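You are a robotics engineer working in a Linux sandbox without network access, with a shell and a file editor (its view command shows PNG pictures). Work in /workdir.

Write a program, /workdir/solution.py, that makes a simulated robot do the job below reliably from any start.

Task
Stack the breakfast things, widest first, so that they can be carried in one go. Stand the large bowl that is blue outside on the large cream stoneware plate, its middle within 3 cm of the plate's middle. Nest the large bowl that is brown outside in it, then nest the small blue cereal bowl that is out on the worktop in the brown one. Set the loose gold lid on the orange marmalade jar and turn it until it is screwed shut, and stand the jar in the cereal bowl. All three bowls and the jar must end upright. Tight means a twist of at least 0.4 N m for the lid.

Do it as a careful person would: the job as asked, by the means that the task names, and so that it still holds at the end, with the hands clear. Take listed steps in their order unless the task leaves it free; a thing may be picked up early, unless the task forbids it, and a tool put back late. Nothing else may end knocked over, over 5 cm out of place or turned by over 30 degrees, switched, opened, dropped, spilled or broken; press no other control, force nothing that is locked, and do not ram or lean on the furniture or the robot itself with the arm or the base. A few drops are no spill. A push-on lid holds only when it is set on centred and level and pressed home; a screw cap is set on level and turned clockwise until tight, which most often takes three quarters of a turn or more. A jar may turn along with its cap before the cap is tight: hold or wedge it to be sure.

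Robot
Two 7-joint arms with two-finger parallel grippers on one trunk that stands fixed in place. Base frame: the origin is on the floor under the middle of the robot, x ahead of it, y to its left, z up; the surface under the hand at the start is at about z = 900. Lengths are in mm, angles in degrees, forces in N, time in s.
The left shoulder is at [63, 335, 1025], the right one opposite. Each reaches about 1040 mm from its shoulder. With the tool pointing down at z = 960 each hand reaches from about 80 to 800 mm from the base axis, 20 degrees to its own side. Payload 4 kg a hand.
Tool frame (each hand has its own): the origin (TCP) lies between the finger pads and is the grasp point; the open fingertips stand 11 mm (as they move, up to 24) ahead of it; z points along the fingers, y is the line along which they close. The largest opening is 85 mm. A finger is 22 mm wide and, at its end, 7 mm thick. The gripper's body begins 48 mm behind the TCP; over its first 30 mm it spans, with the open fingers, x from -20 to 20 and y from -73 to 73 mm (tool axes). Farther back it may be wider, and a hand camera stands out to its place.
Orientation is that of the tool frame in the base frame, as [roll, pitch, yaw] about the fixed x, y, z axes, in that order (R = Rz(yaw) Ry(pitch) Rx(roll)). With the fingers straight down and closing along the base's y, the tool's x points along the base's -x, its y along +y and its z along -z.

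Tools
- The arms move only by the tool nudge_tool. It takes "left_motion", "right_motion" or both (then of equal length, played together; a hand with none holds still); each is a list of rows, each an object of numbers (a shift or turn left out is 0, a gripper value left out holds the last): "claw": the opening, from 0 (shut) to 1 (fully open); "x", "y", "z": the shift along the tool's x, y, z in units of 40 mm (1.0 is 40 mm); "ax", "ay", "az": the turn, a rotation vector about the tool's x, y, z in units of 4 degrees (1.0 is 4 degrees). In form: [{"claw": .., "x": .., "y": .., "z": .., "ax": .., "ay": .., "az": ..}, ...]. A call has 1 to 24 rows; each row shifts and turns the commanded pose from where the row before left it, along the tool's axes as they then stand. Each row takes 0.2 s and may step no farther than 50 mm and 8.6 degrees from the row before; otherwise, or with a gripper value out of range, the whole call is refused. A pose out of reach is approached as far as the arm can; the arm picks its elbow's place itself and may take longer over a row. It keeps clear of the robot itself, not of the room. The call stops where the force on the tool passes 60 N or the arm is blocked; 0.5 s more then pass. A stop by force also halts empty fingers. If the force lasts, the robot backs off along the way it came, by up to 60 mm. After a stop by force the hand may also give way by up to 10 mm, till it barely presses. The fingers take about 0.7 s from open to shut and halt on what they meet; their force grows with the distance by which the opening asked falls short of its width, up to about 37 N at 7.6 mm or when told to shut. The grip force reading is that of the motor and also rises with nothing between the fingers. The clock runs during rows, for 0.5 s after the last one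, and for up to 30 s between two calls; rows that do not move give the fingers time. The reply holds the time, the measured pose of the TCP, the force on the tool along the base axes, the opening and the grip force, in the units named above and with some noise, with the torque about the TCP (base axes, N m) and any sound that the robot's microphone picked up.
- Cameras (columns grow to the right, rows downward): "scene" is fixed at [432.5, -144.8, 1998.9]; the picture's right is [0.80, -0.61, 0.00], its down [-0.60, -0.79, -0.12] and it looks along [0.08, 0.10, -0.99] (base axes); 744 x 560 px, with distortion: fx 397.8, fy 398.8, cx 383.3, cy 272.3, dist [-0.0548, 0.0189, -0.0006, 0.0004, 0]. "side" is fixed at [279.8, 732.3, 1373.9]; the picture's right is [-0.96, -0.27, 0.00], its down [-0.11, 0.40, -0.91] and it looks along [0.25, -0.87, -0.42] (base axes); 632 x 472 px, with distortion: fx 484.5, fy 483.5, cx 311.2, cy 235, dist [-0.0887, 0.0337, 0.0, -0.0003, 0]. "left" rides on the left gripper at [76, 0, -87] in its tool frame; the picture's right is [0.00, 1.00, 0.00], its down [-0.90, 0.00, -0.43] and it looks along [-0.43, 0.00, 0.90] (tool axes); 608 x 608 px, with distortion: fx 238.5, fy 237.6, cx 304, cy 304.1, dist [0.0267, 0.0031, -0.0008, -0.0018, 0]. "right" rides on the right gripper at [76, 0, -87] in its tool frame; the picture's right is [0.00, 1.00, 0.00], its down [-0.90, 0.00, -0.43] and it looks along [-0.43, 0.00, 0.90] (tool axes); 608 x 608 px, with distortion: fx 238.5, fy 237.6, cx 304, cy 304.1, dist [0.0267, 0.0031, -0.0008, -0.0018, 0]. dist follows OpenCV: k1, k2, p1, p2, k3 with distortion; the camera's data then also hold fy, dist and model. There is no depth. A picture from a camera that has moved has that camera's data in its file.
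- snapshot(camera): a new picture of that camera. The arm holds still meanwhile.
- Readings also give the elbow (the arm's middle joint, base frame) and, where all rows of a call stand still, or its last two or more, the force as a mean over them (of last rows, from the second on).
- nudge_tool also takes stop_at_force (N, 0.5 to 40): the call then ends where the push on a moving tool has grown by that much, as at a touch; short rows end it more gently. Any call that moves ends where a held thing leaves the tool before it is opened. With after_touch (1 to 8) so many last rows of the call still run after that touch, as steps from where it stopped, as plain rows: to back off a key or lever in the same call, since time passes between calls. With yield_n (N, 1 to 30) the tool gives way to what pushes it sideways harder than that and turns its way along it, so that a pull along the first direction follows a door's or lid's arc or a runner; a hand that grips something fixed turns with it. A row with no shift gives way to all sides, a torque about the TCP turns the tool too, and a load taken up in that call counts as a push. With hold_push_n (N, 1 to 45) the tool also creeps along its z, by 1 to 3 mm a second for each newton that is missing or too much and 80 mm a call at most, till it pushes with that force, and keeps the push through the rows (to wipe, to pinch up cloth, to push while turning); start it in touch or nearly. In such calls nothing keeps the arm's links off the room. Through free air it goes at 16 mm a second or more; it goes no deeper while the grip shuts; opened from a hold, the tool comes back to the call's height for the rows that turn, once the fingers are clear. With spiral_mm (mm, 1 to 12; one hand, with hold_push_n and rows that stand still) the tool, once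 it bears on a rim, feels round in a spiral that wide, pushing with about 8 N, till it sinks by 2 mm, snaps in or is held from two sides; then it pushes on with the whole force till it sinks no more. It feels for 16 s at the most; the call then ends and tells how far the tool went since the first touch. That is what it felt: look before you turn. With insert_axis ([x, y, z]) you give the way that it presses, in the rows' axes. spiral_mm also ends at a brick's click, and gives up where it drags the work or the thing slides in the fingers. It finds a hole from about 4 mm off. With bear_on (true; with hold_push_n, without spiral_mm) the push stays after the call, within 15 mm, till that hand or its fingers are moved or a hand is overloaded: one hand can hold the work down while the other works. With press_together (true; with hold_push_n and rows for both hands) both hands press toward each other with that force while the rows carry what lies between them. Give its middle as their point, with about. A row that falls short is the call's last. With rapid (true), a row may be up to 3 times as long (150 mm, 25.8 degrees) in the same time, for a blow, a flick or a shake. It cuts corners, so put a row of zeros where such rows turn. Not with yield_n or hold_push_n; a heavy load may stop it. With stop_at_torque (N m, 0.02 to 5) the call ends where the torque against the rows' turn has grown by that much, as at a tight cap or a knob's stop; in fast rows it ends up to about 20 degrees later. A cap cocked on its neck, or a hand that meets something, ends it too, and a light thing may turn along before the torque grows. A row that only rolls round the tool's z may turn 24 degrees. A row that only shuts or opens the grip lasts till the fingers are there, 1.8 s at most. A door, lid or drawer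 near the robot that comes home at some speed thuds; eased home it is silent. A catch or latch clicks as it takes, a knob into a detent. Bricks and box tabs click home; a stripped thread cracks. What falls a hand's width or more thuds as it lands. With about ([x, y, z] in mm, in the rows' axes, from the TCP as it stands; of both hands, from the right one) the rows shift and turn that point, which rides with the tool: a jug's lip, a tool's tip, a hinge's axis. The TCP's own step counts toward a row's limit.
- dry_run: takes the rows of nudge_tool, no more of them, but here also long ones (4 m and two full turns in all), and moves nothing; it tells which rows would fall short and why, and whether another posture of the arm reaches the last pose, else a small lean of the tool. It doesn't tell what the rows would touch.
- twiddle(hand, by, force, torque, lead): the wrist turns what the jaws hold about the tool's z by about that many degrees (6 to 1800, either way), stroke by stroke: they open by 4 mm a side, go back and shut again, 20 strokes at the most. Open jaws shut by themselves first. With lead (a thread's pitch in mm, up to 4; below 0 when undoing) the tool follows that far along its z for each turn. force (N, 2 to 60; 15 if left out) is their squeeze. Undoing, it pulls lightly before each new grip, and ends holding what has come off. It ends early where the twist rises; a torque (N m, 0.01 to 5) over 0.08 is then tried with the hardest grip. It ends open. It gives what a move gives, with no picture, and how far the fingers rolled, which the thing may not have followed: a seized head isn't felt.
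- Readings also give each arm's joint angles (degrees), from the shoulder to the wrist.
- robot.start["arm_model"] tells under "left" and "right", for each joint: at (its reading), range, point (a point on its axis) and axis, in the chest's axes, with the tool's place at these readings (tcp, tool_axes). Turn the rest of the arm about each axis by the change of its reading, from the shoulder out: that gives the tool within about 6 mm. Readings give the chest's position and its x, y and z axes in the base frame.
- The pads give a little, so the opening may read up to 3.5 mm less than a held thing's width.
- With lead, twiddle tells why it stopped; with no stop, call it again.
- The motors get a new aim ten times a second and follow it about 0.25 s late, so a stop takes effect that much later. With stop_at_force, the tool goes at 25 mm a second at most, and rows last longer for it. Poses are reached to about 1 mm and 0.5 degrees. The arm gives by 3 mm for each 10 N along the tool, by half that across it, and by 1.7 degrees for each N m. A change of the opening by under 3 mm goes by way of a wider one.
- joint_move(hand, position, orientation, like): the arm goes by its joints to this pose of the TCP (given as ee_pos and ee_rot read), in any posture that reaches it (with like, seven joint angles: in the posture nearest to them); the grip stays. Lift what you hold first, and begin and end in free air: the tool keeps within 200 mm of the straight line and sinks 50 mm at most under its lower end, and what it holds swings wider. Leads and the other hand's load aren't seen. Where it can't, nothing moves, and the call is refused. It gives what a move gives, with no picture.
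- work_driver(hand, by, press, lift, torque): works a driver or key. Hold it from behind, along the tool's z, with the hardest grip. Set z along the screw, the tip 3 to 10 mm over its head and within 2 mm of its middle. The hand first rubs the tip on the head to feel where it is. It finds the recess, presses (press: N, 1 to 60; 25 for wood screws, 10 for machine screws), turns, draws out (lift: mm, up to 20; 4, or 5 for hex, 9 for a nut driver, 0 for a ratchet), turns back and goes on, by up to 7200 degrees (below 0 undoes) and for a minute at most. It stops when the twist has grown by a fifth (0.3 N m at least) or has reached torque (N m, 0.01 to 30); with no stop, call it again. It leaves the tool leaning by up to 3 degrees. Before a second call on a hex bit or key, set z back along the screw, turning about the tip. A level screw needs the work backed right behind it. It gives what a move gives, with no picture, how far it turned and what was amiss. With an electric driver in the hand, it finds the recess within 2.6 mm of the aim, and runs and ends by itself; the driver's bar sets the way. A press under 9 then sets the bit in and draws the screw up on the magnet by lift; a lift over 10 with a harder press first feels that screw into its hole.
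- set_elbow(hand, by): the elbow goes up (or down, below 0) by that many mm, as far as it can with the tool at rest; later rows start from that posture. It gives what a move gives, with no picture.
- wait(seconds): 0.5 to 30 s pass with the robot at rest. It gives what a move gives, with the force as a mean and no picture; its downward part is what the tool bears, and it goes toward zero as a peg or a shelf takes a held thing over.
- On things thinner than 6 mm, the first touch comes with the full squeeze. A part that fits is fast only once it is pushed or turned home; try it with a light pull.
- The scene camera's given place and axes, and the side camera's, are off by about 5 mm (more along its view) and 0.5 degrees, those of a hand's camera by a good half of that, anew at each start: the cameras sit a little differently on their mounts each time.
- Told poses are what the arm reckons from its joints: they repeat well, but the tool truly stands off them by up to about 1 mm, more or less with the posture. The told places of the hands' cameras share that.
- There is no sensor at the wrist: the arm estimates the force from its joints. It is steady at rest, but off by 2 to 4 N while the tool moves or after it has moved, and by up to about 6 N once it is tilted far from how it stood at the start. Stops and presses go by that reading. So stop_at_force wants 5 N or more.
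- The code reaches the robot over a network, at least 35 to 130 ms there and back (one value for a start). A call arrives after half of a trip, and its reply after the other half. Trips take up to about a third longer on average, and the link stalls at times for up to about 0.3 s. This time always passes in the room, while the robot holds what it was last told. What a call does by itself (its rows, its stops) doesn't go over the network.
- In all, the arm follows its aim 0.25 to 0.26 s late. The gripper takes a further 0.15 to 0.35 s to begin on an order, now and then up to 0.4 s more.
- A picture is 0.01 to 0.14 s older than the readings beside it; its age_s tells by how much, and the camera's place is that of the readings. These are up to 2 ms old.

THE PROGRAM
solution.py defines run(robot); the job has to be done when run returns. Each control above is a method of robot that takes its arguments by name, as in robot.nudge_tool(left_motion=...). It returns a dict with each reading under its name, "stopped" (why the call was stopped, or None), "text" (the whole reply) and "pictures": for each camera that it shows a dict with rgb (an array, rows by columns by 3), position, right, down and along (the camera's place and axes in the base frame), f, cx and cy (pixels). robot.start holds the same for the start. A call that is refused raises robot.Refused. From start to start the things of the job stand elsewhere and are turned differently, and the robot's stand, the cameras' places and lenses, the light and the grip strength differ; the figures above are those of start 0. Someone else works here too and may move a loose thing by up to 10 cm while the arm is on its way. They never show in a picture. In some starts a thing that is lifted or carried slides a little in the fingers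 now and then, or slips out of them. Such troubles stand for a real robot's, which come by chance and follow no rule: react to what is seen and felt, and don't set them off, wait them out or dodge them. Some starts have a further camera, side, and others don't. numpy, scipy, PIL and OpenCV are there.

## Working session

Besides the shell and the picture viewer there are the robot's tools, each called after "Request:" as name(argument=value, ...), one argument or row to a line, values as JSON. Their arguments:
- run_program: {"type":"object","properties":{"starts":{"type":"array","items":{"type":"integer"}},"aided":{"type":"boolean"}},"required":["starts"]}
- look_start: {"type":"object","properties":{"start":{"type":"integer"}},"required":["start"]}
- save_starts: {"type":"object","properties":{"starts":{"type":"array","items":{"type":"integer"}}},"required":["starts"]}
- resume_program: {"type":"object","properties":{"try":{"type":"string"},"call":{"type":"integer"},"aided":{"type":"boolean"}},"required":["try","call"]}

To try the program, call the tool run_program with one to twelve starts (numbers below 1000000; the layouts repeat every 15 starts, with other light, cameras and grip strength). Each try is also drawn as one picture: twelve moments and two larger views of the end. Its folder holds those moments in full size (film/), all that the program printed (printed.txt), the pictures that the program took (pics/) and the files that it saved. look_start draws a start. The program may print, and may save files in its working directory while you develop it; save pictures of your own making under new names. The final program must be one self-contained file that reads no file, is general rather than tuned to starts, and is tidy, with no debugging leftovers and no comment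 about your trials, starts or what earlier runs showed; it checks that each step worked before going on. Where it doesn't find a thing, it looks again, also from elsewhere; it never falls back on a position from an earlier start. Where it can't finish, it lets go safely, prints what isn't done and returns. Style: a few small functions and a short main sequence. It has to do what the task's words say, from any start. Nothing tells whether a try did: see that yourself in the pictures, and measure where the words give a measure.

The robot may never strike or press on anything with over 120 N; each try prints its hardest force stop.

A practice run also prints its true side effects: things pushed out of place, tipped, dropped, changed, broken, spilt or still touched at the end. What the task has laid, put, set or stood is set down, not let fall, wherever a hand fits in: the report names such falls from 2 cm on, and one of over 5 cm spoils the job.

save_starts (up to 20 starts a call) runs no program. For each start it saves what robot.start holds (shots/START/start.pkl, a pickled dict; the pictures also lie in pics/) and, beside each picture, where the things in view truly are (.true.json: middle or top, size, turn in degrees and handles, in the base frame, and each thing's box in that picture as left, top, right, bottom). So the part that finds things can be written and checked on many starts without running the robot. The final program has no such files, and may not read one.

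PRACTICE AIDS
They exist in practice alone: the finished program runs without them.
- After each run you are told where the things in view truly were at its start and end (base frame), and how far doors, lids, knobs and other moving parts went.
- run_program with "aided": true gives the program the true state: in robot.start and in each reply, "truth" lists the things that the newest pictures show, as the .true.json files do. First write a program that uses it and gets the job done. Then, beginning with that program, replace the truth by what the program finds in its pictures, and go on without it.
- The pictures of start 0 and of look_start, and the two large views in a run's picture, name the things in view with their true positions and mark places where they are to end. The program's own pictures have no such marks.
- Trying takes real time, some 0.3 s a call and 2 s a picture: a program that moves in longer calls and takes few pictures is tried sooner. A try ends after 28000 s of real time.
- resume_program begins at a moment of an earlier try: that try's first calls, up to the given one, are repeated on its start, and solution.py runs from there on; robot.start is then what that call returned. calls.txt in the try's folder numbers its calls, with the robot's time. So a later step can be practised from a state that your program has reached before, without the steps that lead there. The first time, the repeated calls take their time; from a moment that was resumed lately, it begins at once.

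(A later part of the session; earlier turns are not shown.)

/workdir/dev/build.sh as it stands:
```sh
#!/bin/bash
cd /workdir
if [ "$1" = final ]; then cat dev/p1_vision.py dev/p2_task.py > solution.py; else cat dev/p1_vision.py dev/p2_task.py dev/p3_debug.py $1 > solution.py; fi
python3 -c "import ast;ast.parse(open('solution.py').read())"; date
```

Request:
run_program(
  starts=[3,11,13,20],
  aided=true,
)

```text
start 3: the program ran to its end; ended at 195 s after 117 calls; force stops 0; side effects: none; picture: runs/035_start3/film.png
truly, at the start (base frame, mm): serving bowl middle [340.0, 183.0, 950.0], turned -95.0 degrees; large stoneware plate middle [390.0, -100.0, 912.0], turned -90.0 degrees; serving bowl middle [364.0, -439.0, 950.0], turned 95.0 degrees; serving bowl top [340.0, 183.0, 908.0], turned -95.0 degrees; cereal bowl middle [775.0, 120.0, 934.0], turned -90.0 degrees; serving bowl brown top [364.0, -439.0, 908.0], turned 95.0 degrees; orange marmalade jar middle [580.0, -10.0, 951.0], turned -90.0 degrees; dirty bowl top [775.0, 120.0, 908.0], turned -90.0 degrees; mug middle [350.0, 382.0, 947.0], turned -90.0 degrees; lid middle [580.0, 130.0, 907.0], turned -90.0 degrees
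truly, at the end (base frame, mm): serving bowl middle [395.0, -100.0, 958.0], turned -127.0 degrees; large stoneware plate middle [390.0, -100.0, 912.0], turned -90.0 degrees; serving bowl middle [395.0, -101.0, 980.0], turned 133.0 degrees; serving bowl top [395.0, -100.0, 916.0], turned -127.0 degrees; cereal bowl middle [775.0, 120.0, 934.0], turned -90.0 degrees; serving bowl brown top [394.0, -102.0, 938.0], turned 133.0 degrees; orange marmalade jar middle [580.0, -10.0, 951.0], turned -90.0 degrees; dirty bowl top [775.0, 120.0, 908.0], turned -90.0 degrees; mug middle [350.0, 382.0, 947.0], turned -90.0 degrees; sink plug middle [530.0, 445.0, 914.0], turned -90.0 degrees; sponge middle [652.0, 363.0, 916.0]; lid middle [580.0, 130.0, 907.0], turned -90.0 degrees
off [ 9. 19.]
Trouble: the blue bowl is not where it was
True

start 11: the program ran to its end; ended at 197 s after 127 calls; force stops 0; side effects: none; picture: runs/035_start11/film.png
truly, at the start (base frame, mm): serving bowl middle [415.0, 149.0, 950.0], turned -83.0 degrees; large stoneware plate middle [433.0, -158.0, 912.0], turned -177.0 degrees; serving bowl middle [399.0, -437.0, 950.0], turned 98.0 degrees; serving bowl top [415.0, 149.0, 908.0], turned -83.0 degrees; cereal bowl middle [821.0, 94.0, 934.0], turned -177.0 degrees; serving bowl brown top [399.0, -437.0, 908.0], turned 98.0 degrees; orange marmalade jar middle [630.0, -10.0, 951.0], turned -90.0 degrees; dirty bowl top [821.0, 94.0, 908.0], turned -177.0 degrees; mug middle [400.0, 382.0, 947.0], turned -90.0 degrees; lid middle [630.0, 130.0, 907.0], turned -90.0 degrees
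truly, at the end (base frame, mm): serving bowl middle [435.0, -155.0, 958.0], turned -74.0 degrees; large stoneware plate middle [433.0, -158.0, 912.0], turned -177.0 degrees; serving bowl middle [435.0, -156.0, 981.0], turned 148.0 degrees; serving bowl top [435.0, -155.0, 916.0], turned -74.0 degrees; cereal bowl middle [821.0, 94.0, 934.0], turned -177.0 degrees; serving bowl brown top [434.0, -157.0, 939.0], turned 148.0 degrees; orange marmalade jar middle [630.0, -10.0, 951.0], turned -90.0 degrees; dirty bowl top [821.0, 94.0, 908.0], turned -177.0 degrees; mug middle [400.0, 382.0, 947.0], turned -90.0 degrees; sink plug middle [580.0, 445.0, 914.0], turned -90.0 degrees
off [  2. -24.]
Trouble: the blue bowl has been pushed aside
True

start 13: the program ran to its end; ended at 194 s after 126 calls; force stops 0; side effects: none; picture: runs/035_start13/film.png
truly, at the start (base frame, mm): serving bowl middle [450.0, 262.0, 950.0], turned 1.0 degrees; large stoneware plate middle [490.0, 0.0, 912.0], turned -90.0 degrees; serving bowl middle [446.0, -333.0, 950.0], turned -113.0 degrees; serving bowl top [450.0, 262.0, 908.0], turned 1.0 degrees; cereal bowl middle [875.0, 220.0, 934.0], turned -90.0 degrees; serving bowl brown top [446.0, -333.0, 908.0], turned -113.0 degrees; orange marmalade jar middle [680.0, 90.0, 951.0], turned -90.0 degrees; dirty bowl top [875.0, 220.0, 908.0], turned -90.0 degrees; mug middle [450.0, 482.0, 947.0], turned -90.0 degrees
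truly, at the end (base frame, mm): serving bowl middle [491.0, -7.0, 958.0], turned -25.0 degrees; large stoneware plate middle [490.0, 0.0, 912.0], turned -90.0 degrees; serving bowl middle [489.0, -8.0, 982.0], turned -83.0 degrees; serving bowl top [491.0, -7.0, 916.0], turned -25.0 degrees; cereal bowl middle [875.0, 220.0, 934.0], turned -90.0 degrees; serving bowl brown top [487.0, -9.0, 940.0], turned -83.0 degrees; orange marmalade jar middle [680.0, 90.0, 951.0], turned -90.0 degrees; dirty bowl top [875.0, 220.0, 908.0], turned -90.0 degrees; mug middle [450.0, 482.0, 947.0], turned -90.0 degrees; lid middle [680.0, 230.0, 907.0], turned -90.0 degrees; sink plug middle [630.0, 545.0, 914.0], turned -90.0 degrees
off [17. 17.]
Trouble: the blue bowl has been pushed aside
True

start 20: the program ran to its end; ended at 198 s after 124 calls; force stops 0; side effects: none; picture: runs/035_start20/film.png
truly, at the start (base frame, mm): serving bowl middle [359.0, 234.0, 950.0], turned 92.0 degrees; large stoneware plate middle [390.0, -50.0, 912.0], turned -90.0 degrees; serving bowl middle [339.0, -441.0, 950.0], turned -97.0 degrees; serving bowl top [359.0, 234.0, 908.0], turned 92.0 degrees; cereal bowl middle [730.0, 181.0, 934.0], turned 12.0 degrees; serving bowl brown top [339.0, -441.0, 908.0], turned -97.0 degrees; orange marmalade jar middle [580.0, 40.0, 951.0], turned -90.0 degrees; dirty bowl top [730.0, 181.0, 908.0], turned 12.0 degrees; lid middle [580.0, 180.0, 907.0], turned -90.0 degrees; mug middle [350.0, 432.0, 947.0], turned -90.0 degrees; notepad middle [547.0, -420.0, 904.0], turned -90.0 degrees
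truly, at the end (base frame, mm): serving bowl middle [385.0, -42.0, 958.0], turned 113.0 degrees; large stoneware plate middle [390.0, -50.0, 912.0], turned -90.0 degrees; serving bowl middle [384.0, -44.0, 980.0], turned -47.0 degrees; serving bowl top [385.0, -42.0, 916.0], turned 113.0 degrees; cereal bowl middle [730.0, 181.0, 934.0], turned 12.0 degrees; serving bowl brown top [383.0, -45.0, 938.0], turned -47.0 degrees; orange marmalade jar middle [580.0, 40.0, 951.0], turned -90.0 degrees; dirty bowl top [730.0, 181.0, 908.0], turned 12.0 degrees; mug middle [350.0, 432.0, 947.0], turned -90.0 degrees; sink plug middle [530.0, 495.0, 914.0], turned -90.0 degrees; sponge middle [652.0, 413.0, 916.0]; lid middle [580.0, 180.0, 907.0], turned -90.0 degrees
truly, parts that move: kitchen scale tare button slides from 0 (shut) to 2 (open) mm: -0 at the start, -0 to -0 on the way, -0 at the end
off [-24.  -3.]
Trouble: the blue bowl has been pushed aside
True
```

```bash
cd /workdir && dev/build.sh final && cp solution.py dev/final_036.py && md5sum solution.py && awk 'length>100' solution.py | wc -l && grep -c "DEBUG\|pickle" solution.py; diff dev/final_033.py solution.py | head -40
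```

```text
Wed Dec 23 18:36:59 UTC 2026
d49052c7255b4baad24b6fe2c2af257c  solution.py
0
0
761a762,766
> def pushed_aside(scene, name):
>     """Whether this is the bowl on the plate, and no longer in its middle."""
>     return name == 'blue bowl' and apart(scene.places[name], scene.places['plate']) > 19
> 
> 
769a775,776
>     if pushed_aside(scene, seat.base):
>         raise Trouble(f'the {seat.base} has been pushed aside')
810c817,820
<     seat, hand = SEATS[name], scene.hand_for(scene.places[name])
---
>     seat = SEATS[name]
>     if pushed_aside(scene, seat.base) and not persist(scene, stack_bowl, seat.base):
>         raise Trouble(f'the {seat.base} stays off the middle')
>     hand = scene.hand_for(scene.places[name])
812c822
<     well = seat.play + 2 * attempt, 12, 5 + attempt
---
>     well = seat.play + attempt, 12, 5 + attempt
```

Request:
run_program(
  starts=[30009,30010,30011,30012,30013,30014,30015,30016,30017,30018,30019,30020],
)

```text
start 30009: the program ran to its end; ended at 369 s after 230 calls; force stops 0; side effects: none; picture: runs/036_start30009/film.png
truly, at the start (base frame, mm): serving bowl middle [398.0, 225.0, 950.0], turned -96.0 degrees; large stoneware plate middle [390.0, -50.0, 912.0], turned -90.0 degrees; serving bowl middle [354.0, -373.0, 950.0], turned -86.0 degrees; serving bowl top [398.0, 225.0, 908.0], turned -96.0 degrees; cereal bowl middle [748.0, 157.0, 934.0], turned 170.0 degrees; serving bowl brown top [354.0, -373.0, 908.0], turned -86.0 degrees; orange marmalade jar middle [591.0, 274.0, 951.0], turned 2.0 degrees; dirty bowl top [748.0, 157.0, 908.0], turned 170.0 degrees; mug middle [350.0, 432.0, 947.0], turned -90.0 degrees; lid middle [580.0, 180.0, 907.0], turned -90.0 degrees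; sink plug middle [530.0, 495.0, 914.0], turned -90.0 degrees; sponge middle [652.0, 413.0, 916.0]; steel scourer middle [700.0, 328.0, 916.0]
truly, at the end (base frame, mm): serving bowl middle [390.0, -52.0, 958.0], turned -149.0 degrees; large stoneware plate middle [390.0, -50.0, 912.0], turned -90.0 degrees; serving bowl middle [389.0, -53.0, 987.0], turned -81.0 degrees; serving bowl top [390.0, -52.0, 916.0], turned -149.0 degrees; cereal bowl middle [386.0, -50.0, 979.0], turned 150.0 degrees; serving bowl brown top [388.0, -54.0, 945.0], turned -81.0 degrees; orange marmalade jar middle [386.0, -49.0, 1004.0], turned 1.0 degrees; dirty bowl top [386.0, -51.0, 953.0], turned 150.0 degrees; mug middle [350.0, 432.0, 947.0], turned -90.0 degrees; lid middle [387.0, -47.0, 1052.0], turned 2.0 degrees; notepad middle [547.0, -420.0, 904.0], turned -90.0 degrees; sink plug middle [530.0, 495.0, 914.0], turned -90.0 degrees; mug middle [575.0, -590.0, 947.0], turned -120.0 degrees; sponge middle [652.0, 413.0, 916.0]; block of cheese middle [672.0, -449.0, 924.0], turned -70.0 degrees; saucer middle [672.0, -447.0, 910.0], turned -90.0 degrees
truly, parts that move: washing-up liquid flip lid turns from 0 (shut) to 150 (open) degrees: -0 at the start, -0 to -0 on the way, -0 at the end; spray bottle trigger turns from 0 (shut) to 20 (open) degrees: -0 at the start, -0 to -0 on the way, -0 at the end; top drawer slides from 0 (shut) to 575 (open) mm: 0 at the start, 0 to 0 on the way, 0 at the end
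All done.

start 30010: the program ran to its end; ended at 371 s after 219 calls; force stops 0; side effects: none; picture: runs/036_start30010/film.png
truly, at the start (base frame, mm): serving bowl middle [370.0, 220.0, 950.0], turned -90.0 degrees; large stoneware plate middle [390.0, -50.0, 912.0], turned -90.0 degrees; serving bowl middle [367.0, -397.0, 950.0], turned -97.0 degrees; serving bowl top [370.0, 220.0, 908.0], turned -90.0 degrees; cereal bowl middle [745.0, 163.0, 934.0], turned -122.0 degrees; serving bowl brown top [367.0, -397.0, 908.0], turned -97.0 degrees; orange marmalade jar middle [580.0, 40.0, 951.0], turned -90.0 degrees; dirty bowl top [745.0, 163.0, 908.0], turned -122.0 degrees; mug middle [350.0, 432.0, 947.0], turned -90.0 degrees; lid middle [580.0, 180.0, 907.0], turned -90.0 degrees; notepad middle [547.0, -420.0, 904.0], turned -90.0 degrees
truly, at the end (base frame, mm): serving bowl middle [398.0, -50.0, 958.0], turned -147.0 degrees; large stoneware plate middle [390.0, -50.0, 912.0], turned -90.0 degrees; serving bowl middle [397.0, -51.0, 980.0], turned -86.0 degrees; serving bowl top [398.0, -50.0, 916.0], turned -147.0 degrees; cereal bowl middle [394.0, -48.0, 972.0], turned -144.0 degrees; serving bowl brown top [396.0, -51.0, 938.0], turned -86.0 degrees; orange marmalade jar middle [395.0, -47.0, 998.0], turned -92.0 degrees; dirty bowl top [394.0, -49.0, 946.0], turned -144.0 degrees; mug middle [350.0, 432.0, 947.0], turned -90.0 degrees; lid middle [396.0, -47.0, 1046.0], turned 2.0 degrees; notepad middle [547.0, -420.0, 904.0], turned -90.0 degrees; sink plug middle [530.0, 495.0, 914.0], turned -90.0 degrees; mug middle [575.0, -590.0, 947.0], turned -120.0 degrees; sponge middle [652.0, 413.0, 916.0];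 block of cheese middle [672.0, -449.0, 924.0], turned -70.0 degrees; saucer middle [672.0, -447.0, 910.0], turned -90.0 degrees
truly, parts that move: washing-up liquid flip lid turns from 0 (shut) to 150 (open) degrees: -0 at the start, -0 to -0 on the way, -0 at the end; spray bottle trigger turns from 0 (shut) to 20 (open) degrees: -0 at the start, -0 to -0 on the way, -0 at the end; wall cupboard light button slides from 0 (shut) to 2 (open) mm: -0 at the start, -0 to -0 on the way, -0 at the end
All done.

start 30011: the program ran to its end; ended at 354 s after 215 calls; force stops 0; side effects: none; picture: runs/036_start30011/film.png
truly, at the start (base frame, mm): serving bowl middle [415.0, 149.0, 950.0], turned -83.0 degrees; large stoneware plate middle [433.0, -158.0, 912.0], turned -177.0 degrees; serving bowl middle [399.0, -437.0, 950.0], turned 98.0 degrees; serving bowl top [415.0, 149.0, 908.0], turned -83.0 degrees; cereal bowl middle [821.0, 94.0, 934.0], turned -177.0 degrees; serving bowl brown top [399.0, -437.0, 908.0], turned 98.0 degrees; orange marmalade jar middle [630.0, -10.0, 951.0], turned -90.0 degrees; dirty bowl top [821.0, 94.0, 908.0], turned -177.0 degrees; mug middle [400.0, 382.0, 947.0], turned -90.0 degrees; lid middle [630.0, 130.0, 907.0], turned -90.0 degrees
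truly, at the end (base frame, mm): serving bowl middle [436.0, -157.0, 958.0], turned -119.0 degrees; large stoneware plate middle [433.0, -158.0, 912.0], turned -177.0 degrees; serving bowl middle [435.0, -158.0, 983.0], turned 118.0 degrees; serving bowl top [436.0, -157.0, 916.0], turned -119.0 degrees; cereal bowl middle [435.0, -157.0, 975.0], turned 169.0 degrees; serving bowl brown top [434.0, -158.0, 941.0], turned 118.0 degrees; orange marmalade jar middle [435.0, -157.0, 1000.0], turned -93.0 degrees; dirty bowl top [434.0, -157.0, 949.0], turned 169.0 degrees; lid middle [436.0, -156.0, 1048.0], turned 1.0 degrees; mug middle [400.0, 382.0, 947.0], turned -90.0 degrees; sink plug middle [580.0, 445.0, 914.0], turned -90.0 degrees; notepad middle [597.0, -470.0, 904.0], turned -90.0 degrees
truly, parts that move: spray bottle trigger turns from 0 (shut) to 20 (open) degrees: -0 at the start, -0 to -0 on the way, -0 at the end; washing-up liquid flip lid turns from 0 (shut) to 150 (open) degrees: -0 at the start, -0 to -0 on the way, -0 at the end; wall cupboard light button slides from 0 (shut) to 2 (open) mm: -0 at the start, -0 to -0 on the way, -0 at the end
All done.

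start 30012: the program ran to its end; ended at 359 s after 219 calls; force stops 0; side effects: none; picture: runs/036_start30012/film.png
truly, at the start (base frame, mm): serving bowl middle [370.0, 220.0, 950.0], turned -90.0 degrees; large stoneware plate middle [390.0, -50.0, 912.0], turned -90.0 degrees; serving bowl middle [334.0, -385.0, 950.0], turned -2.0 degrees; serving bowl top [370.0, 220.0, 908.0], turned -90.0 degrees; cereal bowl middle [709.0, 168.0, 934.0], turned 175.0 degrees; serving bowl brown top [334.0, -385.0, 908.0], turned -2.0 degrees; orange marmalade jar middle [580.0, 40.0, 951.0], turned -90.0 degrees; dirty bowl top [709.0, 168.0, 908.0], turned 175.0 degrees; lid middle [580.0, 180.0, 907.0], turned -90.0 degrees; mug middle [350.0, 432.0, 947.0], turned -90.0 degrees
truly, at the end (base frame, mm): serving bowl middle [386.0, -50.0, 958.0], turned -153.0 degrees; large stoneware plate middle [390.0, -50.0, 912.0], turned -90.0 degrees; serving bowl middle [386.0, -51.0, 983.0], turned 4.0 degrees; serving bowl top [386.0, -50.0, 916.0], turned -153.0 degrees; cereal bowl middle [385.0, -53.0, 975.0], turned 170.0 degrees; serving bowl brown top [385.0, -52.0, 941.0], turned 4.0 degrees; orange marmalade jar middle [385.0, -52.0, 1000.0], turned -88.0 degrees; dirty bowl top [385.0, -54.0, 949.0], turned 170.0 degrees; mug middle [350.0, 432.0, 947.0], turned -90.0 degrees; lid middle [386.0, -52.0, 1048.0], turned 3.0 degrees; notepad middle [547.0, -420.0, 904.0], turned -90.0 degrees; sink plug middle [530.0, 495.0, 914.0], turned -90.0 degrees; mug middle [575.0, -590.0, 947.0], turned -120.0 degrees; sponge middle [652.0, 413.0, 916.0]; block of cheese middle [673.0, -449.0, 924.0], turned -70.0 degrees; saucer middle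 [672.0, -447.0, 910.0], turned -90.0 degrees
truly, parts that move: spray bottle trigger turns from 0 (shut) to 20 (open) degrees: -0 at the start, -0 to -0 on the way, -0 at the end
All done.

start 30013: the program ran to its end; ended at 365 s after 221 calls; force stops 0; side effects: none; picture: runs/036_start30013/film.png
truly, at the start (base frame, mm): serving bowl middle [450.0, 262.0, 950.0], turned 1.0 degrees; large stoneware plate middle [490.0, 0.0, 912.0], turned -90.0 degrees; serving bowl middle [446.0, -333.0, 950.0], turned -113.0 degrees; serving bowl top [450.0, 262.0, 908.0], turned 1.0 degrees; cereal bowl middle [875.0, 220.0, 934.0], turned -90.0 degrees; serving bowl brown top [446.0, -333.0, 908.0], turned -113.0 degrees; orange marmalade jar middle [680.0, 90.0, 951.0], turned -90.0 degrees; dirty bowl top [875.0, 220.0, 908.0], turned -90.0 degrees; mug middle [450.0, 482.0, 947.0], turned -90.0 degrees; lid middle [680.0, 230.0, 907.0], turned -90.0 degrees
truly, at the end (base frame, mm): serving bowl middle [488.0, 1.0, 958.0], turned -6.0 degrees; large stoneware plate middle [490.0, 0.0, 912.0], turned -90.0 degrees; serving bowl middle [486.0, 0.0, 987.0], turned -96.0 degrees; serving bowl top [489.0, 1.0, 916.0], turned -6.0 degrees; cereal bowl middle [482.0, 2.0, 979.0], turned -110.0 degrees; serving bowl brown top [484.0, 0.0, 945.0], turned -96.0 degrees; orange marmalade jar middle [483.0, 3.0, 1005.0], turned -90.0 degrees; dirty bowl top [481.0, 2.0, 953.0], turned -110.0 degrees; mug middle [450.0, 482.0, 947.0], turned -90.0 degrees; lid middle [485.0, 4.0, 1053.0], turned 7.0 degrees; notepad middle [647.0, -370.0, 904.0], turned -90.0 degrees; dish brush middle [450.0, -650.0, 920.0], turned -90.0 degrees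; sink plug middle [630.0, 545.0, 914.0], turned -90.0 degrees
truly, parts that move: washing-up liquid flip lid turns from 0 (shut) to 150 (open) degrees: -0 at the start, -0 to -0 on the way, -0 at the end; spray bottle trigger turns from 0 (shut) to 20 (open) degrees: -0 at the start, -0 to -0 on the way, -0 at the end; wall cupboard light button slides from 0 (shut) to 2 (open) mm: -0 at the start, -0 to -0 on the way, -0 at the end
All done.

start 30014: the program ran to its end; ended at 355 s after 224 calls; force stops 0; side effects: none; picture: runs/036_start30014/film.png
truly, at the start (base frame, mm): serving bowl middle [396.0, 170.0, 950.0], turned -180.0 degrees; large stoneware plate middle [440.0, -100.0, 912.0], turned -90.0 degrees; serving bowl middle [394.0, -396.0, 950.0], turned -94.0 degrees; serving bowl top [396.0, 170.0, 908.0], turned -180.0 degrees; cereal bowl middle [799.0, 126.0, 934.0], turned 69.0 degrees; serving bowl brown top [394.0, -396.0, 908.0], turned -94.0 degrees; orange marmalade jar middle [630.0, -10.0, 951.0], turned -90.0 degrees; dirty bowl top [799.0, 126.0, 908.0], turned 69.0 degrees; mug middle [400.0, 382.0, 947.0], turned -90.0 degrees; lid middle [630.0, 130.0, 907.0], turned -90.0 degrees
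truly, at the end (base frame, mm): serving bowl middle [436.0, -99.0, 958.0], turned 147.0 degrees; large stoneware plate middle [440.0, -100.0, 912.0], turned -90.0 degrees; serving bowl middle [434.0, -100.0, 980.0], turned -73.0 degrees; serving bowl top [436.0, -99.0, 916.0], turned 147.0 degrees; cereal bowl middle [434.0, -100.0, 972.0], turned 50.0 degrees; serving bowl brown top [433.0, -101.0, 938.0], turned -73.0 degrees; orange marmalade jar middle [435.0, -99.0, 997.0], turned -94.0 degrees; dirty bowl top [433.0, -100.0, 946.0], turned 50.0 degrees; mug middle [400.0, 382.0, 947.0], turned -90.0 degrees; lid middle [437.0, -98.0, 1045.0], turned 1.0 degrees; sink plug middle [580.0, 445.0, 914.0], turned -90.0 degrees; notepad middle [597.0, -470.0, 904.0], turned -90.0 degrees
truly, parts that move: washing-up liquid flip lid turns from 0 (shut) to 150 (open) degrees: -0 at the start, -0 to -0 on the way, -0 at the end; spray bottle trigger turns from 0 (shut) to 20 (open) degrees: -0 at the start, -0 to -0 on the way, -0 at the end; wall cupboard light button slides from 0 (shut) to 2 (open) mm: -0 at the start, -0 to -0 on the way, -0 at the end
All done.

start 30015: the program ran to its end; ended at 355 s after 223 calls; force stops 0; side effects: none; picture: runs/036_start30015/film.png
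truly, at the start (base frame, mm): serving bowl middle [420.0, 170.0, 950.0], turned -90.0 degrees; large stoneware plate middle [440.0, -100.0, 912.0], turned -90.0 degrees; serving bowl middle [420.0, -380.0, 950.0], turned -90.0 degrees; serving bowl top [420.0, 170.0, 908.0], turned -90.0 degrees; cereal bowl middle [821.0, 100.0, 934.0], turned -83.0 degrees; serving bowl brown top [420.0, -380.0, 908.0], turned -90.0 degrees; orange marmalade jar middle [630.0, -10.0, 951.0], turned -90.0 degrees; dirty bowl top [821.0, 100.0, 908.0], turned -83.0 degrees; mug middle [400.0, 382.0, 947.0], turned -90.0 degrees; lid middle [630.0, 130.0, 907.0], turned -90.0 degrees
truly, at the end (base frame, mm): serving bowl middle [436.0, -93.0, 958.0], turned -128.0 degrees; large stoneware plate middle [440.0, -100.0, 912.0], turned -90.0 degrees; serving bowl middle [435.0, -94.0, 980.0], turned -69.0 degrees; serving bowl top [436.0, -93.0, 916.0], turned -128.0 degrees; cereal bowl middle [433.0, -94.0, 972.0], turned -102.0 degrees; serving bowl brown top [433.0, -95.0, 938.0], turned -69.0 degrees; orange marmalade jar middle [434.0, -92.0, 998.0], turned -94.0 degrees; dirty bowl top [432.0, -95.0, 946.0], turned -102.0 degrees; mug middle [400.0, 382.0, 947.0], turned -90.0 degrees; lid middle [436.0, -91.0, 1046.0], turned 15.0 degrees; sink plug middle [580.0, 445.0, 914.0], turned -90.0 degrees; notepad middle [597.0, -470.0, 904.0], turned -90.0 degrees
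truly, parts that move: spray bottle trigger turns from 0 (shut) to 20 (open) degrees: -0 at the start, -0 to -0 on the way, -0 at the end; washing-up liquid flip lid turns from 0 (shut) to 150 (open) degrees: -0 at the start, -0 to -0 on the way, -0 at the end; wall cupboard light button slides from 0 (shut) to 2 (open) mm: -0 at the start, -0 to -0 on the way, -0 at the end
All done.

start 30016: the program ran to its end; ended at 378 s after 229 calls; force stops 0; side effects: none; picture: runs/036_start30016/film.png
truly, at the start (base frame, mm): serving bowl middle [457.0, 231.0, 950.0], turned -91.0 degrees; large stoneware plate middle [427.0, -60.0, 912.0], turned 85.0 degrees; serving bowl middle [411.0, -441.0, 950.0], turned 9.0 degrees; serving bowl top [457.0, 231.0, 908.0], turned -91.0 degrees; cereal bowl middle [793.0, 174.0, 934.0], turned -88.0 degrees; serving bowl brown top [411.0, -441.0, 908.0], turned 9.0 degrees; orange marmalade jar middle [630.0, 40.0, 951.0], turned -90.0 degrees; dirty bowl top [793.0, 174.0, 908.0], turned -88.0 degrees; lid middle [630.0, 180.0, 907.0], turned -90.0 degrees; mug middle [400.0, 432.0, 947.0], turned -90.0 degrees
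truly, at the end (base frame, mm): serving bowl middle [424.0, -52.0, 958.0], turned -95.0 degrees; large stoneware plate middle [427.0, -60.0, 912.0], turned 85.0 degrees; serving bowl middle [423.0, -53.0, 987.0], turned 33.0 degrees; serving bowl top [424.0, -52.0, 916.0], turned -95.0 degrees; cereal bowl middle [420.0, -51.0, 979.0], turned -110.0 degrees; serving bowl brown top [422.0, -53.0, 945.0], turned 33.0 degrees; orange marmalade jar middle [421.0, -50.0, 1004.0], turned -91.0 degrees; dirty bowl top [420.0, -51.0, 953.0], turned -110.0 degrees; mug middle [400.0, 432.0, 947.0], turned -90.0 degrees; lid middle [422.0, -50.0, 1052.0], turned 3.0 degrees; notepad middle [597.0, -420.0, 904.0], turned -90.0 degrees; sink plug middle [580.0, 495.0, 914.0], turned -90.0 degrees; mug middle [625.0, -590.0, 947.0], turned -120.0 degrees
truly, parts that move: washing-up liquid flip lid turns from 0 (shut) to 150 (open) degrees: -0 at the start, -0 to -0 on the way, -0 at the end; spray bottle trigger turns from 0 (shut) to 20 (open) degrees: -0 at the start, -0 to -0 on the way, -0 at the end; top drawer slides from 0 (shut) to 575 (open) mm: 0 at the start, 0 to 0 on the way, 0 at the end
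All done.

start 30017: the program ran to its end; ended at 375 s after 237 calls; force stops 0; side effects: none; picture: runs/036_start30017/film.png
truly, at the start (base frame, mm): serving bowl middle [470.0, 270.0, 950.0], turned -90.0 degrees; large stoneware plate middle [490.0, 0.0, 912.0], turned -90.0 degrees; serving bowl middle [470.0, -280.0, 950.0], turned -90.0 degrees; serving bowl top [470.0, 270.0, 908.0], turned -90.0 degrees; cereal bowl middle [808.0, 250.0, 934.0], turned 93.0 degrees; serving bowl brown top [470.0, -280.0, 908.0], turned -90.0 degrees; orange marmalade jar middle [680.0, 90.0, 951.0], turned -90.0 degrees; dirty bowl top [808.0, 250.0, 908.0], turned 93.0 degrees; mug middle [450.0, 482.0, 947.0], turned -90.0 degrees; lid middle [680.0, 230.0, 907.0], turned -90.0 degrees
truly, at the end (base frame, mm): serving bowl middle [491.0, 12.0, 958.0], turned -101.0 degrees; large stoneware plate middle [490.0, 0.0, 912.0], turned -90.0 degrees; serving bowl middle [490.0, 12.0, 986.0], turned -74.0 degrees; serving bowl top [491.0, 12.0, 916.0], turned -101.0 degrees; cereal bowl middle [487.0, 15.0, 978.0], turned 70.0 degrees; serving bowl brown top [488.0, 12.0, 944.0], turned -74.0 degrees; orange marmalade jar middle [488.0, 16.0, 1004.0], turned -89.0 degrees; dirty bowl top [486.0, 14.0, 952.0], turned 70.0 degrees; mug middle [450.0, 482.0, 947.0], turned -90.0 degrees; lid middle [490.0, 15.0, 1052.0], turned 9.0 degrees; notepad middle [647.0, -370.0, 904.0], turned -90.0 degrees; dish brush middle [450.0, -650.0, 920.0], turned -90.0 degrees; sink plug middle [630.0, 545.0, 914.0], turned -90.0 degrees
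truly, parts that move: wall cupboard light button slides from 0 (shut) to 2 (open) mm: -0 at the start, -0 to -0 on the way, -0 at the end; spray bottle trigger turns from 0 (shut) to 20 (open) degrees: -0 at the start, -0 to -0 on the way, -0 at the end; washing-up liquid flip lid turns from 0 (shut) to 150 (open) degrees: -0 at the start, -0 to -0 on the way, -0 at the end
All done.

start 30018: the program ran to its end; ended at 363 s after 218 calls; force stops 0; side effects: none; picture: runs/036_start30018/film.png
truly, at the start (base frame, mm): serving bowl middle [340.0, 183.0, 950.0], turned -95.0 degrees; large stoneware plate middle [390.0, -100.0, 912.0], turned -90.0 degrees; serving bowl middle [364.0, -439.0, 950.0], turned 95.0 degrees; serving bowl top [340.0, 183.0, 908.0], turned -95.0 degrees; cereal bowl middle [775.0, 120.0, 934.0], turned -90.0 degrees; serving bowl brown top [364.0, -439.0, 908.0], turned 95.0 degrees; orange marmalade jar middle [580.0, -10.0, 951.0], turned -90.0 degrees; dirty bowl top [775.0, 120.0, 908.0], turned -90.0 degrees; mug middle [350.0, 382.0, 947.0], turned -90.0 degrees; lid middle [580.0, 130.0, 907.0], turned -90.0 degrees; wall cupboard light button middle [711.0, -40.0, 1406.0], slid to -0.0 (shut 0.0, open 2.0)
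truly, at the end (base frame, mm): serving bowl middle [392.0, -102.0, 958.0], turned -145.0 degrees; large stoneware plate middle [390.0, -100.0, 912.0], turned -90.0 degrees; serving bowl middle [391.0, -103.0, 980.0], turned 114.0 degrees; cereal bowl middle [388.0, -101.0, 972.0], turned -110.0 degrees; serving bowl brown top [389.0, -104.0, 938.0], turned 114.0 degrees; orange marmalade jar middle [389.0, -99.0, 998.0], turned -92.0 degrees; dirty bowl top [387.0, -102.0, 946.0], turned -110.0 degrees; mug middle [350.0, 382.0, 947.0], turned -90.0 degrees; lid middle [390.0, -99.0, 1046.0], turned 5.0 degrees; sink plug middle [530.0, 445.0, 914.0], turned -90.0 degrees; notepad middle [547.0, -470.0, 904.0], turned -90.0 degrees; sponge middle [652.0, 363.0, 916.0]; mug middle [575.0, -640.0, 947.0], turned -120.0 degrees; block of cheese middle [673.0, -499.0, 924.0], turned -70.0 degrees
truly, parts that move: wall cupboard light button slides from 0 (shut) to 2 (open) mm: -0 at the start, -0 to -0 on the way, -0 at the end; washing-up liquid flip lid turns from 0 (shut) to 150 (open) degrees: -0 at the start, -0 to -0 on the way, -0 at the end; spray bottle trigger turns from 0 (shut) to 20 (open) degrees: -0 at the start, -0 to -0 on the way, -0 at the end
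All done.

start 30019: the program ran to its end; ended at 366 s after 231 calls; force stops 0; side effects: none; picture: runs/036_start30019/film.png
truly, at the start (base frame, mm): serving bowl middle [470.0, 220.0, 950.0], turned -90.0 degrees; large stoneware plate middle [468.0, -63.0, 912.0], turned 88.0 degrees; serving bowl middle [450.0, -415.0, 950.0], turned -176.0 degrees; serving bowl top [470.0, 220.0, 908.0], turned -90.0 degrees; cereal bowl middle [850.0, 154.0, 934.0], turned 162.0 degrees; serving bowl brown top [450.0, -415.0, 908.0], turned -176.0 degrees; orange marmalade jar middle [680.0, 40.0, 951.0], turned -90.0 degrees; dirty bowl top [850.0, 154.0, 908.0], turned 162.0 degrees; mug middle [450.0, 432.0, 947.0], turned -90.0 degrees; lid middle [680.0, 180.0, 907.0], turned -90.0 degrees
truly, at the end (base frame, mm): serving bowl middle [467.0, -53.0, 958.0], turned -96.0 degrees; large stoneware plate middle [468.0, -63.0, 912.0], turned 88.0 degrees; serving bowl middle [467.0, -53.0, 985.0], turned -151.0 degrees; serving bowl top [467.0, -53.0, 916.0], turned -96.0 degrees; cereal bowl middle [462.0, -51.0, 977.0], turned 145.0 degrees; serving bowl brown top [466.0, -53.0, 943.0], turned -151.0 degrees; orange marmalade jar middle [463.0, -51.0, 1003.0], turned -91.0 degrees; dirty bowl top [462.0, -51.0, 951.0], turned 145.0 degrees; mug middle [450.0, 432.0, 947.0], turned -90.0 degrees; lid middle [464.0, -51.0, 1051.0], turned 1.0 degrees; notepad middle [647.0, -420.0, 904.0], turned -90.0 degrees; sink plug middle [630.0, 495.0, 914.0], turned -90.0 degrees
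truly, parts that move: spray bottle trigger turns from 0 (shut) to 20 (open) degrees: -0 at the start, -0 to -0 on the way, -0 at the end; washing-up liquid flip lid turns from 0 (shut) to 150 (open) degrees: -0 at the start, -0 to -0 on the way, -0 at the end
All done.

start 30020: the program ran to its end; ended at 520 s after 337 calls; force stops 0; side effects: jam jar tipped; dirty mug was pushed out of place; jam jar was dropped, not set down; picture: runs/036_start30020/film.png
truly, at the start (base frame, mm): serving bowl middle [359.0, 234.0, 950.0], turned 92.0 degrees; large stoneware plate middle [390.0, -50.0, 912.0], turned -90.0 degrees; serving bowl middle [339.0, -441.0, 950.0], turned -97.0 degrees; serving bowl top [359.0, 234.0, 908.0], turned 92.0 degrees; cereal bowl middle [730.0, 181.0, 934.0], turned 12.0 degrees; serving bowl brown top [339.0, -441.0, 908.0], turned -97.0 degrees; orange marmalade jar middle [580.0, 40.0, 951.0], turned -90.0 degrees; dirty bowl top [730.0, 181.0, 908.0], turned 12.0 degrees; lid middle [580.0, 180.0, 907.0], turned -90.0 degrees; mug middle [350.0, 432.0, 947.0], turned -90.0 degrees; notepad middle [547.0, -420.0, 904.0], turned -90.0 degrees
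truly, at the end (base frame, mm): serving bowl middle [388.0, -52.0, 958.0], turned 31.0 degrees; large stoneware plate middle [390.0, -50.0, 912.0], turned -90.0 degrees; serving bowl middle [386.0, -55.0, 987.0], turned -78.0 degrees; serving bowl top [388.0, -52.0, 916.0], turned 31.0 degrees; cereal bowl middle [382.0, -47.0, 979.0], turned -10.0 degrees; serving bowl brown top [386.0, -57.0, 945.0], turned -78.0 degrees; orange marmalade jar middle [364.0, 323.0, 936.0], turned -163.0 degrees; dirty bowl top [381.0, -48.0, 953.0], turned -10.0 degrees; lid middle [351.0, 369.0, 936.0], turned 16.0 degrees; mug middle [325.0, 449.0, 947.0], turned -127.0 degrees; notepad middle [547.0, -420.0, 904.0], turned -90.0 degrees; sink plug middle [530.0, 495.0, 914.0], turned -90.0 degrees; mug middle [575.0, -590.0, 947.0], turned -120.0 degrees; sponge middle [652.0, 413.0, 916.0]; block of cheese middle [672.0, -449.0, 924.0], turned -70.0 degrees; saucer middle [672.0, -447.0, 910.0], turned -90.0 degrees
truly, parts that move: washing-up liquid flip lid turns from 0 (shut) to 150 (open) degrees: -0 at the start, -0 to -0 on the way, -0 at the end; spray bottle trigger turns from 0 (shut) to 20 (open) degrees: -0 at the start, -0 to -0 on the way, -0 at the end
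Trouble: the closed jar is not in the fingers
Trouble: the closed jar is nowhere to be seen
Trouble: the closed jar is nowhere to be seen
Trouble: the closed jar is nowhere to be seen
Trouble: the closed jar is nowhere to be seen
Trouble: the closed jar is nowhere to be seen
Trouble: the closed jar is nowhere to be seen
Not done: stand the jar in the cereal bowl
```

```bash
cd /workdir; md5sum solution.py dev/final_036.py; wc -l solution.py; ls runs/036_start30020 runs/036_start30020/pics | head -100; cat runs/036_start30020/printed.txt; tail -30 runs/036_start30020/calls.txt
```

```text
d49052c7255b4baad24b6fe2c2af257c  solution.py
d49052c7255b4baad24b6fe2c2af257c  dev/final_036.py
1006 solution.py
runs/036_start30020:
calls.txt
film
film.png
pics
printed.txt
solution.py

runs/036_start30020/pics:
000_left.json
000_left.png
000_right.json
000_right.png
000_scene.json
000_scene.png
000_side.json
000_side.png
011_left.json
011_left.png
018_left.json
018_left.png
021_left.json
021_left.png
023_left.json
023_left.png
025_left.json
025_left.png
028_left.json
028_left.png
037_left.json
037_left.png
038_left.json
038_left.png
044_right.json
044_right.png
051_right.json
051_right.png
054_right.json
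054_right.png
056_right.json
056_right.png
058_right.json
058_right.png
060_right.json
060_right.png
063_right.json
063_right.png
072_right.json
072_right.png
085_right.json
085_right.png
088_right.json
088_right.png
095_left.json
095_left.png
101_left.json
101_left.png
103_left.json
103_left.png
105_left.json
105_left.png
108_left.json
108_left.png
110_left.json
110_left.png
119_left.json
119_left.png
135_right.json
135_right.png
141_left.json
141_left.png
146_left.json
146_left.png
149_left.json
149_left.png
152_left.json
152_left.png
158_left.json
158_left.png
162_left.json
162_left.png
168_left.json
168_left.png
170_left.json
170_left.png
172_left.json
172_left.png
174_left.json
174_left.png
176_left.json
176_left.png
180_left.json
180_left.png
187_left.json
187_left.png
193_left.json
193_left.png
199_left.json
199_left.png
207_left.json
Trouble: the closed jar is not in the fingers
Trouble: the closed jar is nowhere to be seen
Trouble: the closed jar is nowhere to be seen
Trouble: the closed jar is nowhere to be seen
Trouble: the closed jar is nowhere to be seen
Trouble: the closed jar is nowhere to be seen
Trouble: the closed jar is nowhere to be seen
Not done: stand the jar in the cereal bowl
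308 486.5 s nudge_tool
309 486.6 s snapshot
310 486.9 s snapshot
311 487.1 s snapshot
312 490.1 s nudge_tool
313 493.1 s nudge_tool
314 493.2 s snapshot
315 493.4 s snapshot
316 493.7 s snapshot
317 495.5 s nudge_tool
318 497.1 s nudge_tool
319 499.2 s nudge_tool
320 500.2 s nudge_tool
321 500.4 s snapshot
322 503.3 s nudge_tool
323 503.5 s snapshot
324 503.7 s snapshot
325 503.9 s snapshot
326 506.3 s nudge_tool
327 509.1 s nudge_tool
328 509.2 s snapshot
329 509.4 s snapshot
330 509.7 s snapshot
331 512.7 s nudge_tool
332 515.5 s nudge_tool
333 515.6 s snapshot
334 515.9 s snapshot
335 516.1 s snapshot
336 517.9 s nudge_tool
337 519.5 s nudge_tool
```

View /workdir/runs/036_start30020/film.png

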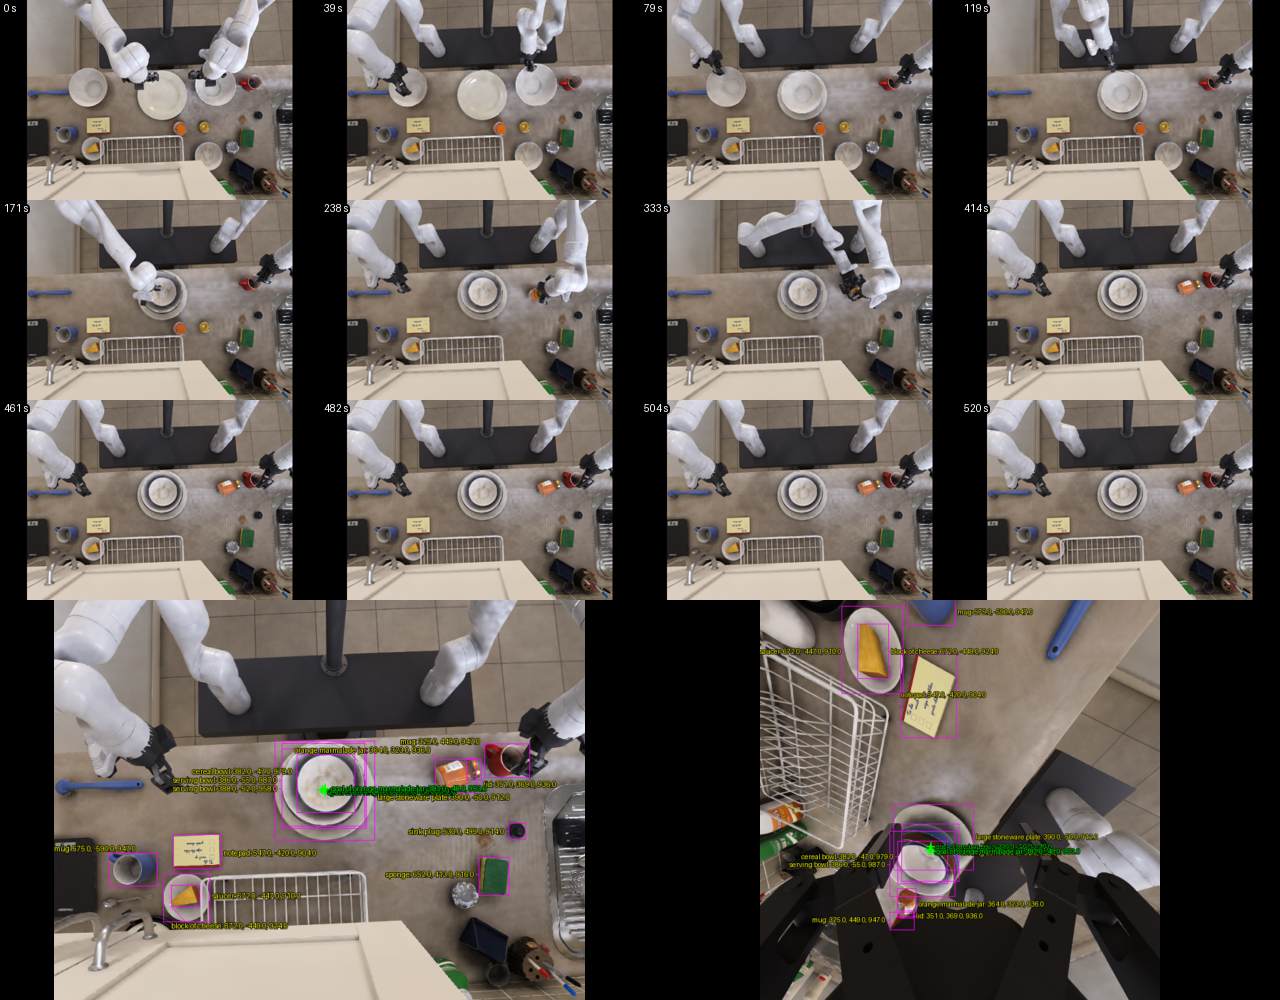

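```bash
cd /workdir; ls runs/036_start30020/pics/*.png | sed 's/.*\///' | tr '\n' ' '; echo; sed -n 205,275p runs/036_start30020/calls.txt; cat dev/mp.py
```

```text
000_left.png 000_right.png 000_scene.png 000_side.png 011_left.png 018_left.png 021_left.png 023_left.png 025_left.png 028_left.png 037_left.png 038_left.png 044_right.png 051_right.png 054_right.png 056_right.png 058_right.png 060_right.png 063_right.png 072_right.png 085_right.png 088_right.png 095_left.png 101_left.png 103_left.png 105_left.png 108_left.png 110_left.png 119_left.png 135_right.png 141_left.png 146_left.png 149_left.png 152_left.png 158_left.png 162_left.png 168_left.png 170_left.png 172_left.png 174_left.png 176_left.png 180_left.png 187_left.png 193_left.png 199_left.png 207_left.png 248_left.png 253_left.png 255_left.png 258_left.png 263_left.png 266_left.png 267_right.png 268_scene.png 271_left.png 272_right.png 273_scene.png 276_left.png 277_right.png 278_scene.png 283_left.png 285_left.png 286_right.png 287_scene.png 290_left.png 291_right.png 292_scene.png 295_left.png 296_right.png 297_scene.png 302_left.png 304_left.png 305_right.png 306_scene.png 309_left.png 310_right.png 311_scene.png 314_left.png 315_right.png 316_scene.png 321_left.png 323_left.png 324_right.png 325_scene.png 328_left.png 329_right.png 330_scene.png 333_left.png 334_right.png 335_scene.png 340_left.png 342_left.png 343_right.png 344_scene.png 347_left.png 348_right.png 349_scene.png 352_left.png 353_right.png 354_scene.png 359_left.png 361_left.png 362_right.png 363_scene.png 366_left.png 367_right.png 368_scene.png 371_left.png 372_right.png 373_scene.png 
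205 346.6 s nudge_tool
206 348.5 s nudge_tool
207 353.3 s nudge_tool
208 357.9 s joint_move
209 360.7 s nudge_tool
210 362.1 s nudge_tool
211 362.3 s snapshot
212 363.8 s nudge_tool
213 367.1 s nudge_tool
214 368.8 s nudge_tool
215 369.9 s nudge_tool
216 370.0 s snapshot
217 371.2 s nudge_tool
218 371.3 s snapshot
219 372.8 s nudge_tool
220 373.0 s snapshot
221 375.6 s nudge_tool
222 376.6 s nudge_tool
223 380.9 s nudge_tool
224 381.9 s nudge_tool
225 382.0 s snapshot
226 384.2 s nudge_tool
227 390.9 s joint_move
228 391.1 s snapshot
229 391.3 s snapshot
230 391.5 s snapshot
231 394.5 s nudge_tool
232 396.7 s nudge_tool
233 396.8 s snapshot
234 397.0 s snapshot
235 397.3 s snapshot
236 400.5 s nudge_tool
237 403.3 s nudge_tool
238 403.4 s snapshot
239 403.7 s snapshot
240 404.0 s snapshot
241 405.8 s nudge_tool
242 407.4 s nudge_tool
243 409.4 s nudge_tool
244 410.5 s nudge_tool
245 410.6 s snapshot
246 413.6 s nudge_tool
247 413.7 s snapshot
248 413.9 s snapshot
249 414.1 s snapshot
250 417.1 s nudge_tool
251 419.3 s nudge_tool
252 419.4 s snapshot
253 419.7 s snapshot
254 419.9 s snapshot
255 423.1 s nudge_tool
256 425.9 s nudge_tool
257 426.0 s snapshot
258 426.2 s snapshot
259 426.4 s snapshot
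260 428.2 s nudge_tool
261 429.9 s nudge_tool
262 431.9 s nudge_tool
263 433.0 s nudge_tool
264 433.1 s snapshot
265 436.1 s nudge_tool
266 436.2 s snapshot
267 436.4 s snapshot
268 436.6 s snapshot
269 439.0 s nudge_tool
270 441.8 s nudge_tool
271 441.9 s snapshot
272 442.1 s snapshot
273 442.3 s snapshot
274 446.1 s nudge_tool
275 448.9 s nudge_tool
# montage of a run's own pictures: mp.py run first last [size]
import sys,glob; sys.path.insert(0,'dev')
from util import *; from mont import mont
F=sorted(glob.glob(f'runs/{sys.argv[1]}/pics/*.png'))[int(sys.argv[2]):int(sys.argv[3])]; ims=[]
for f in F:
    im=cv2.imread(f); cv2.putText(im,f.split('/')[-1][:-4],(5,40),0,1.3,(0,255,255),3); ims.append(im)
s=int(sys.argv[4]) if len(sys.argv)>4 else 260
mont(ims,1560//s,'tmp/ov.png',(s,s))
```

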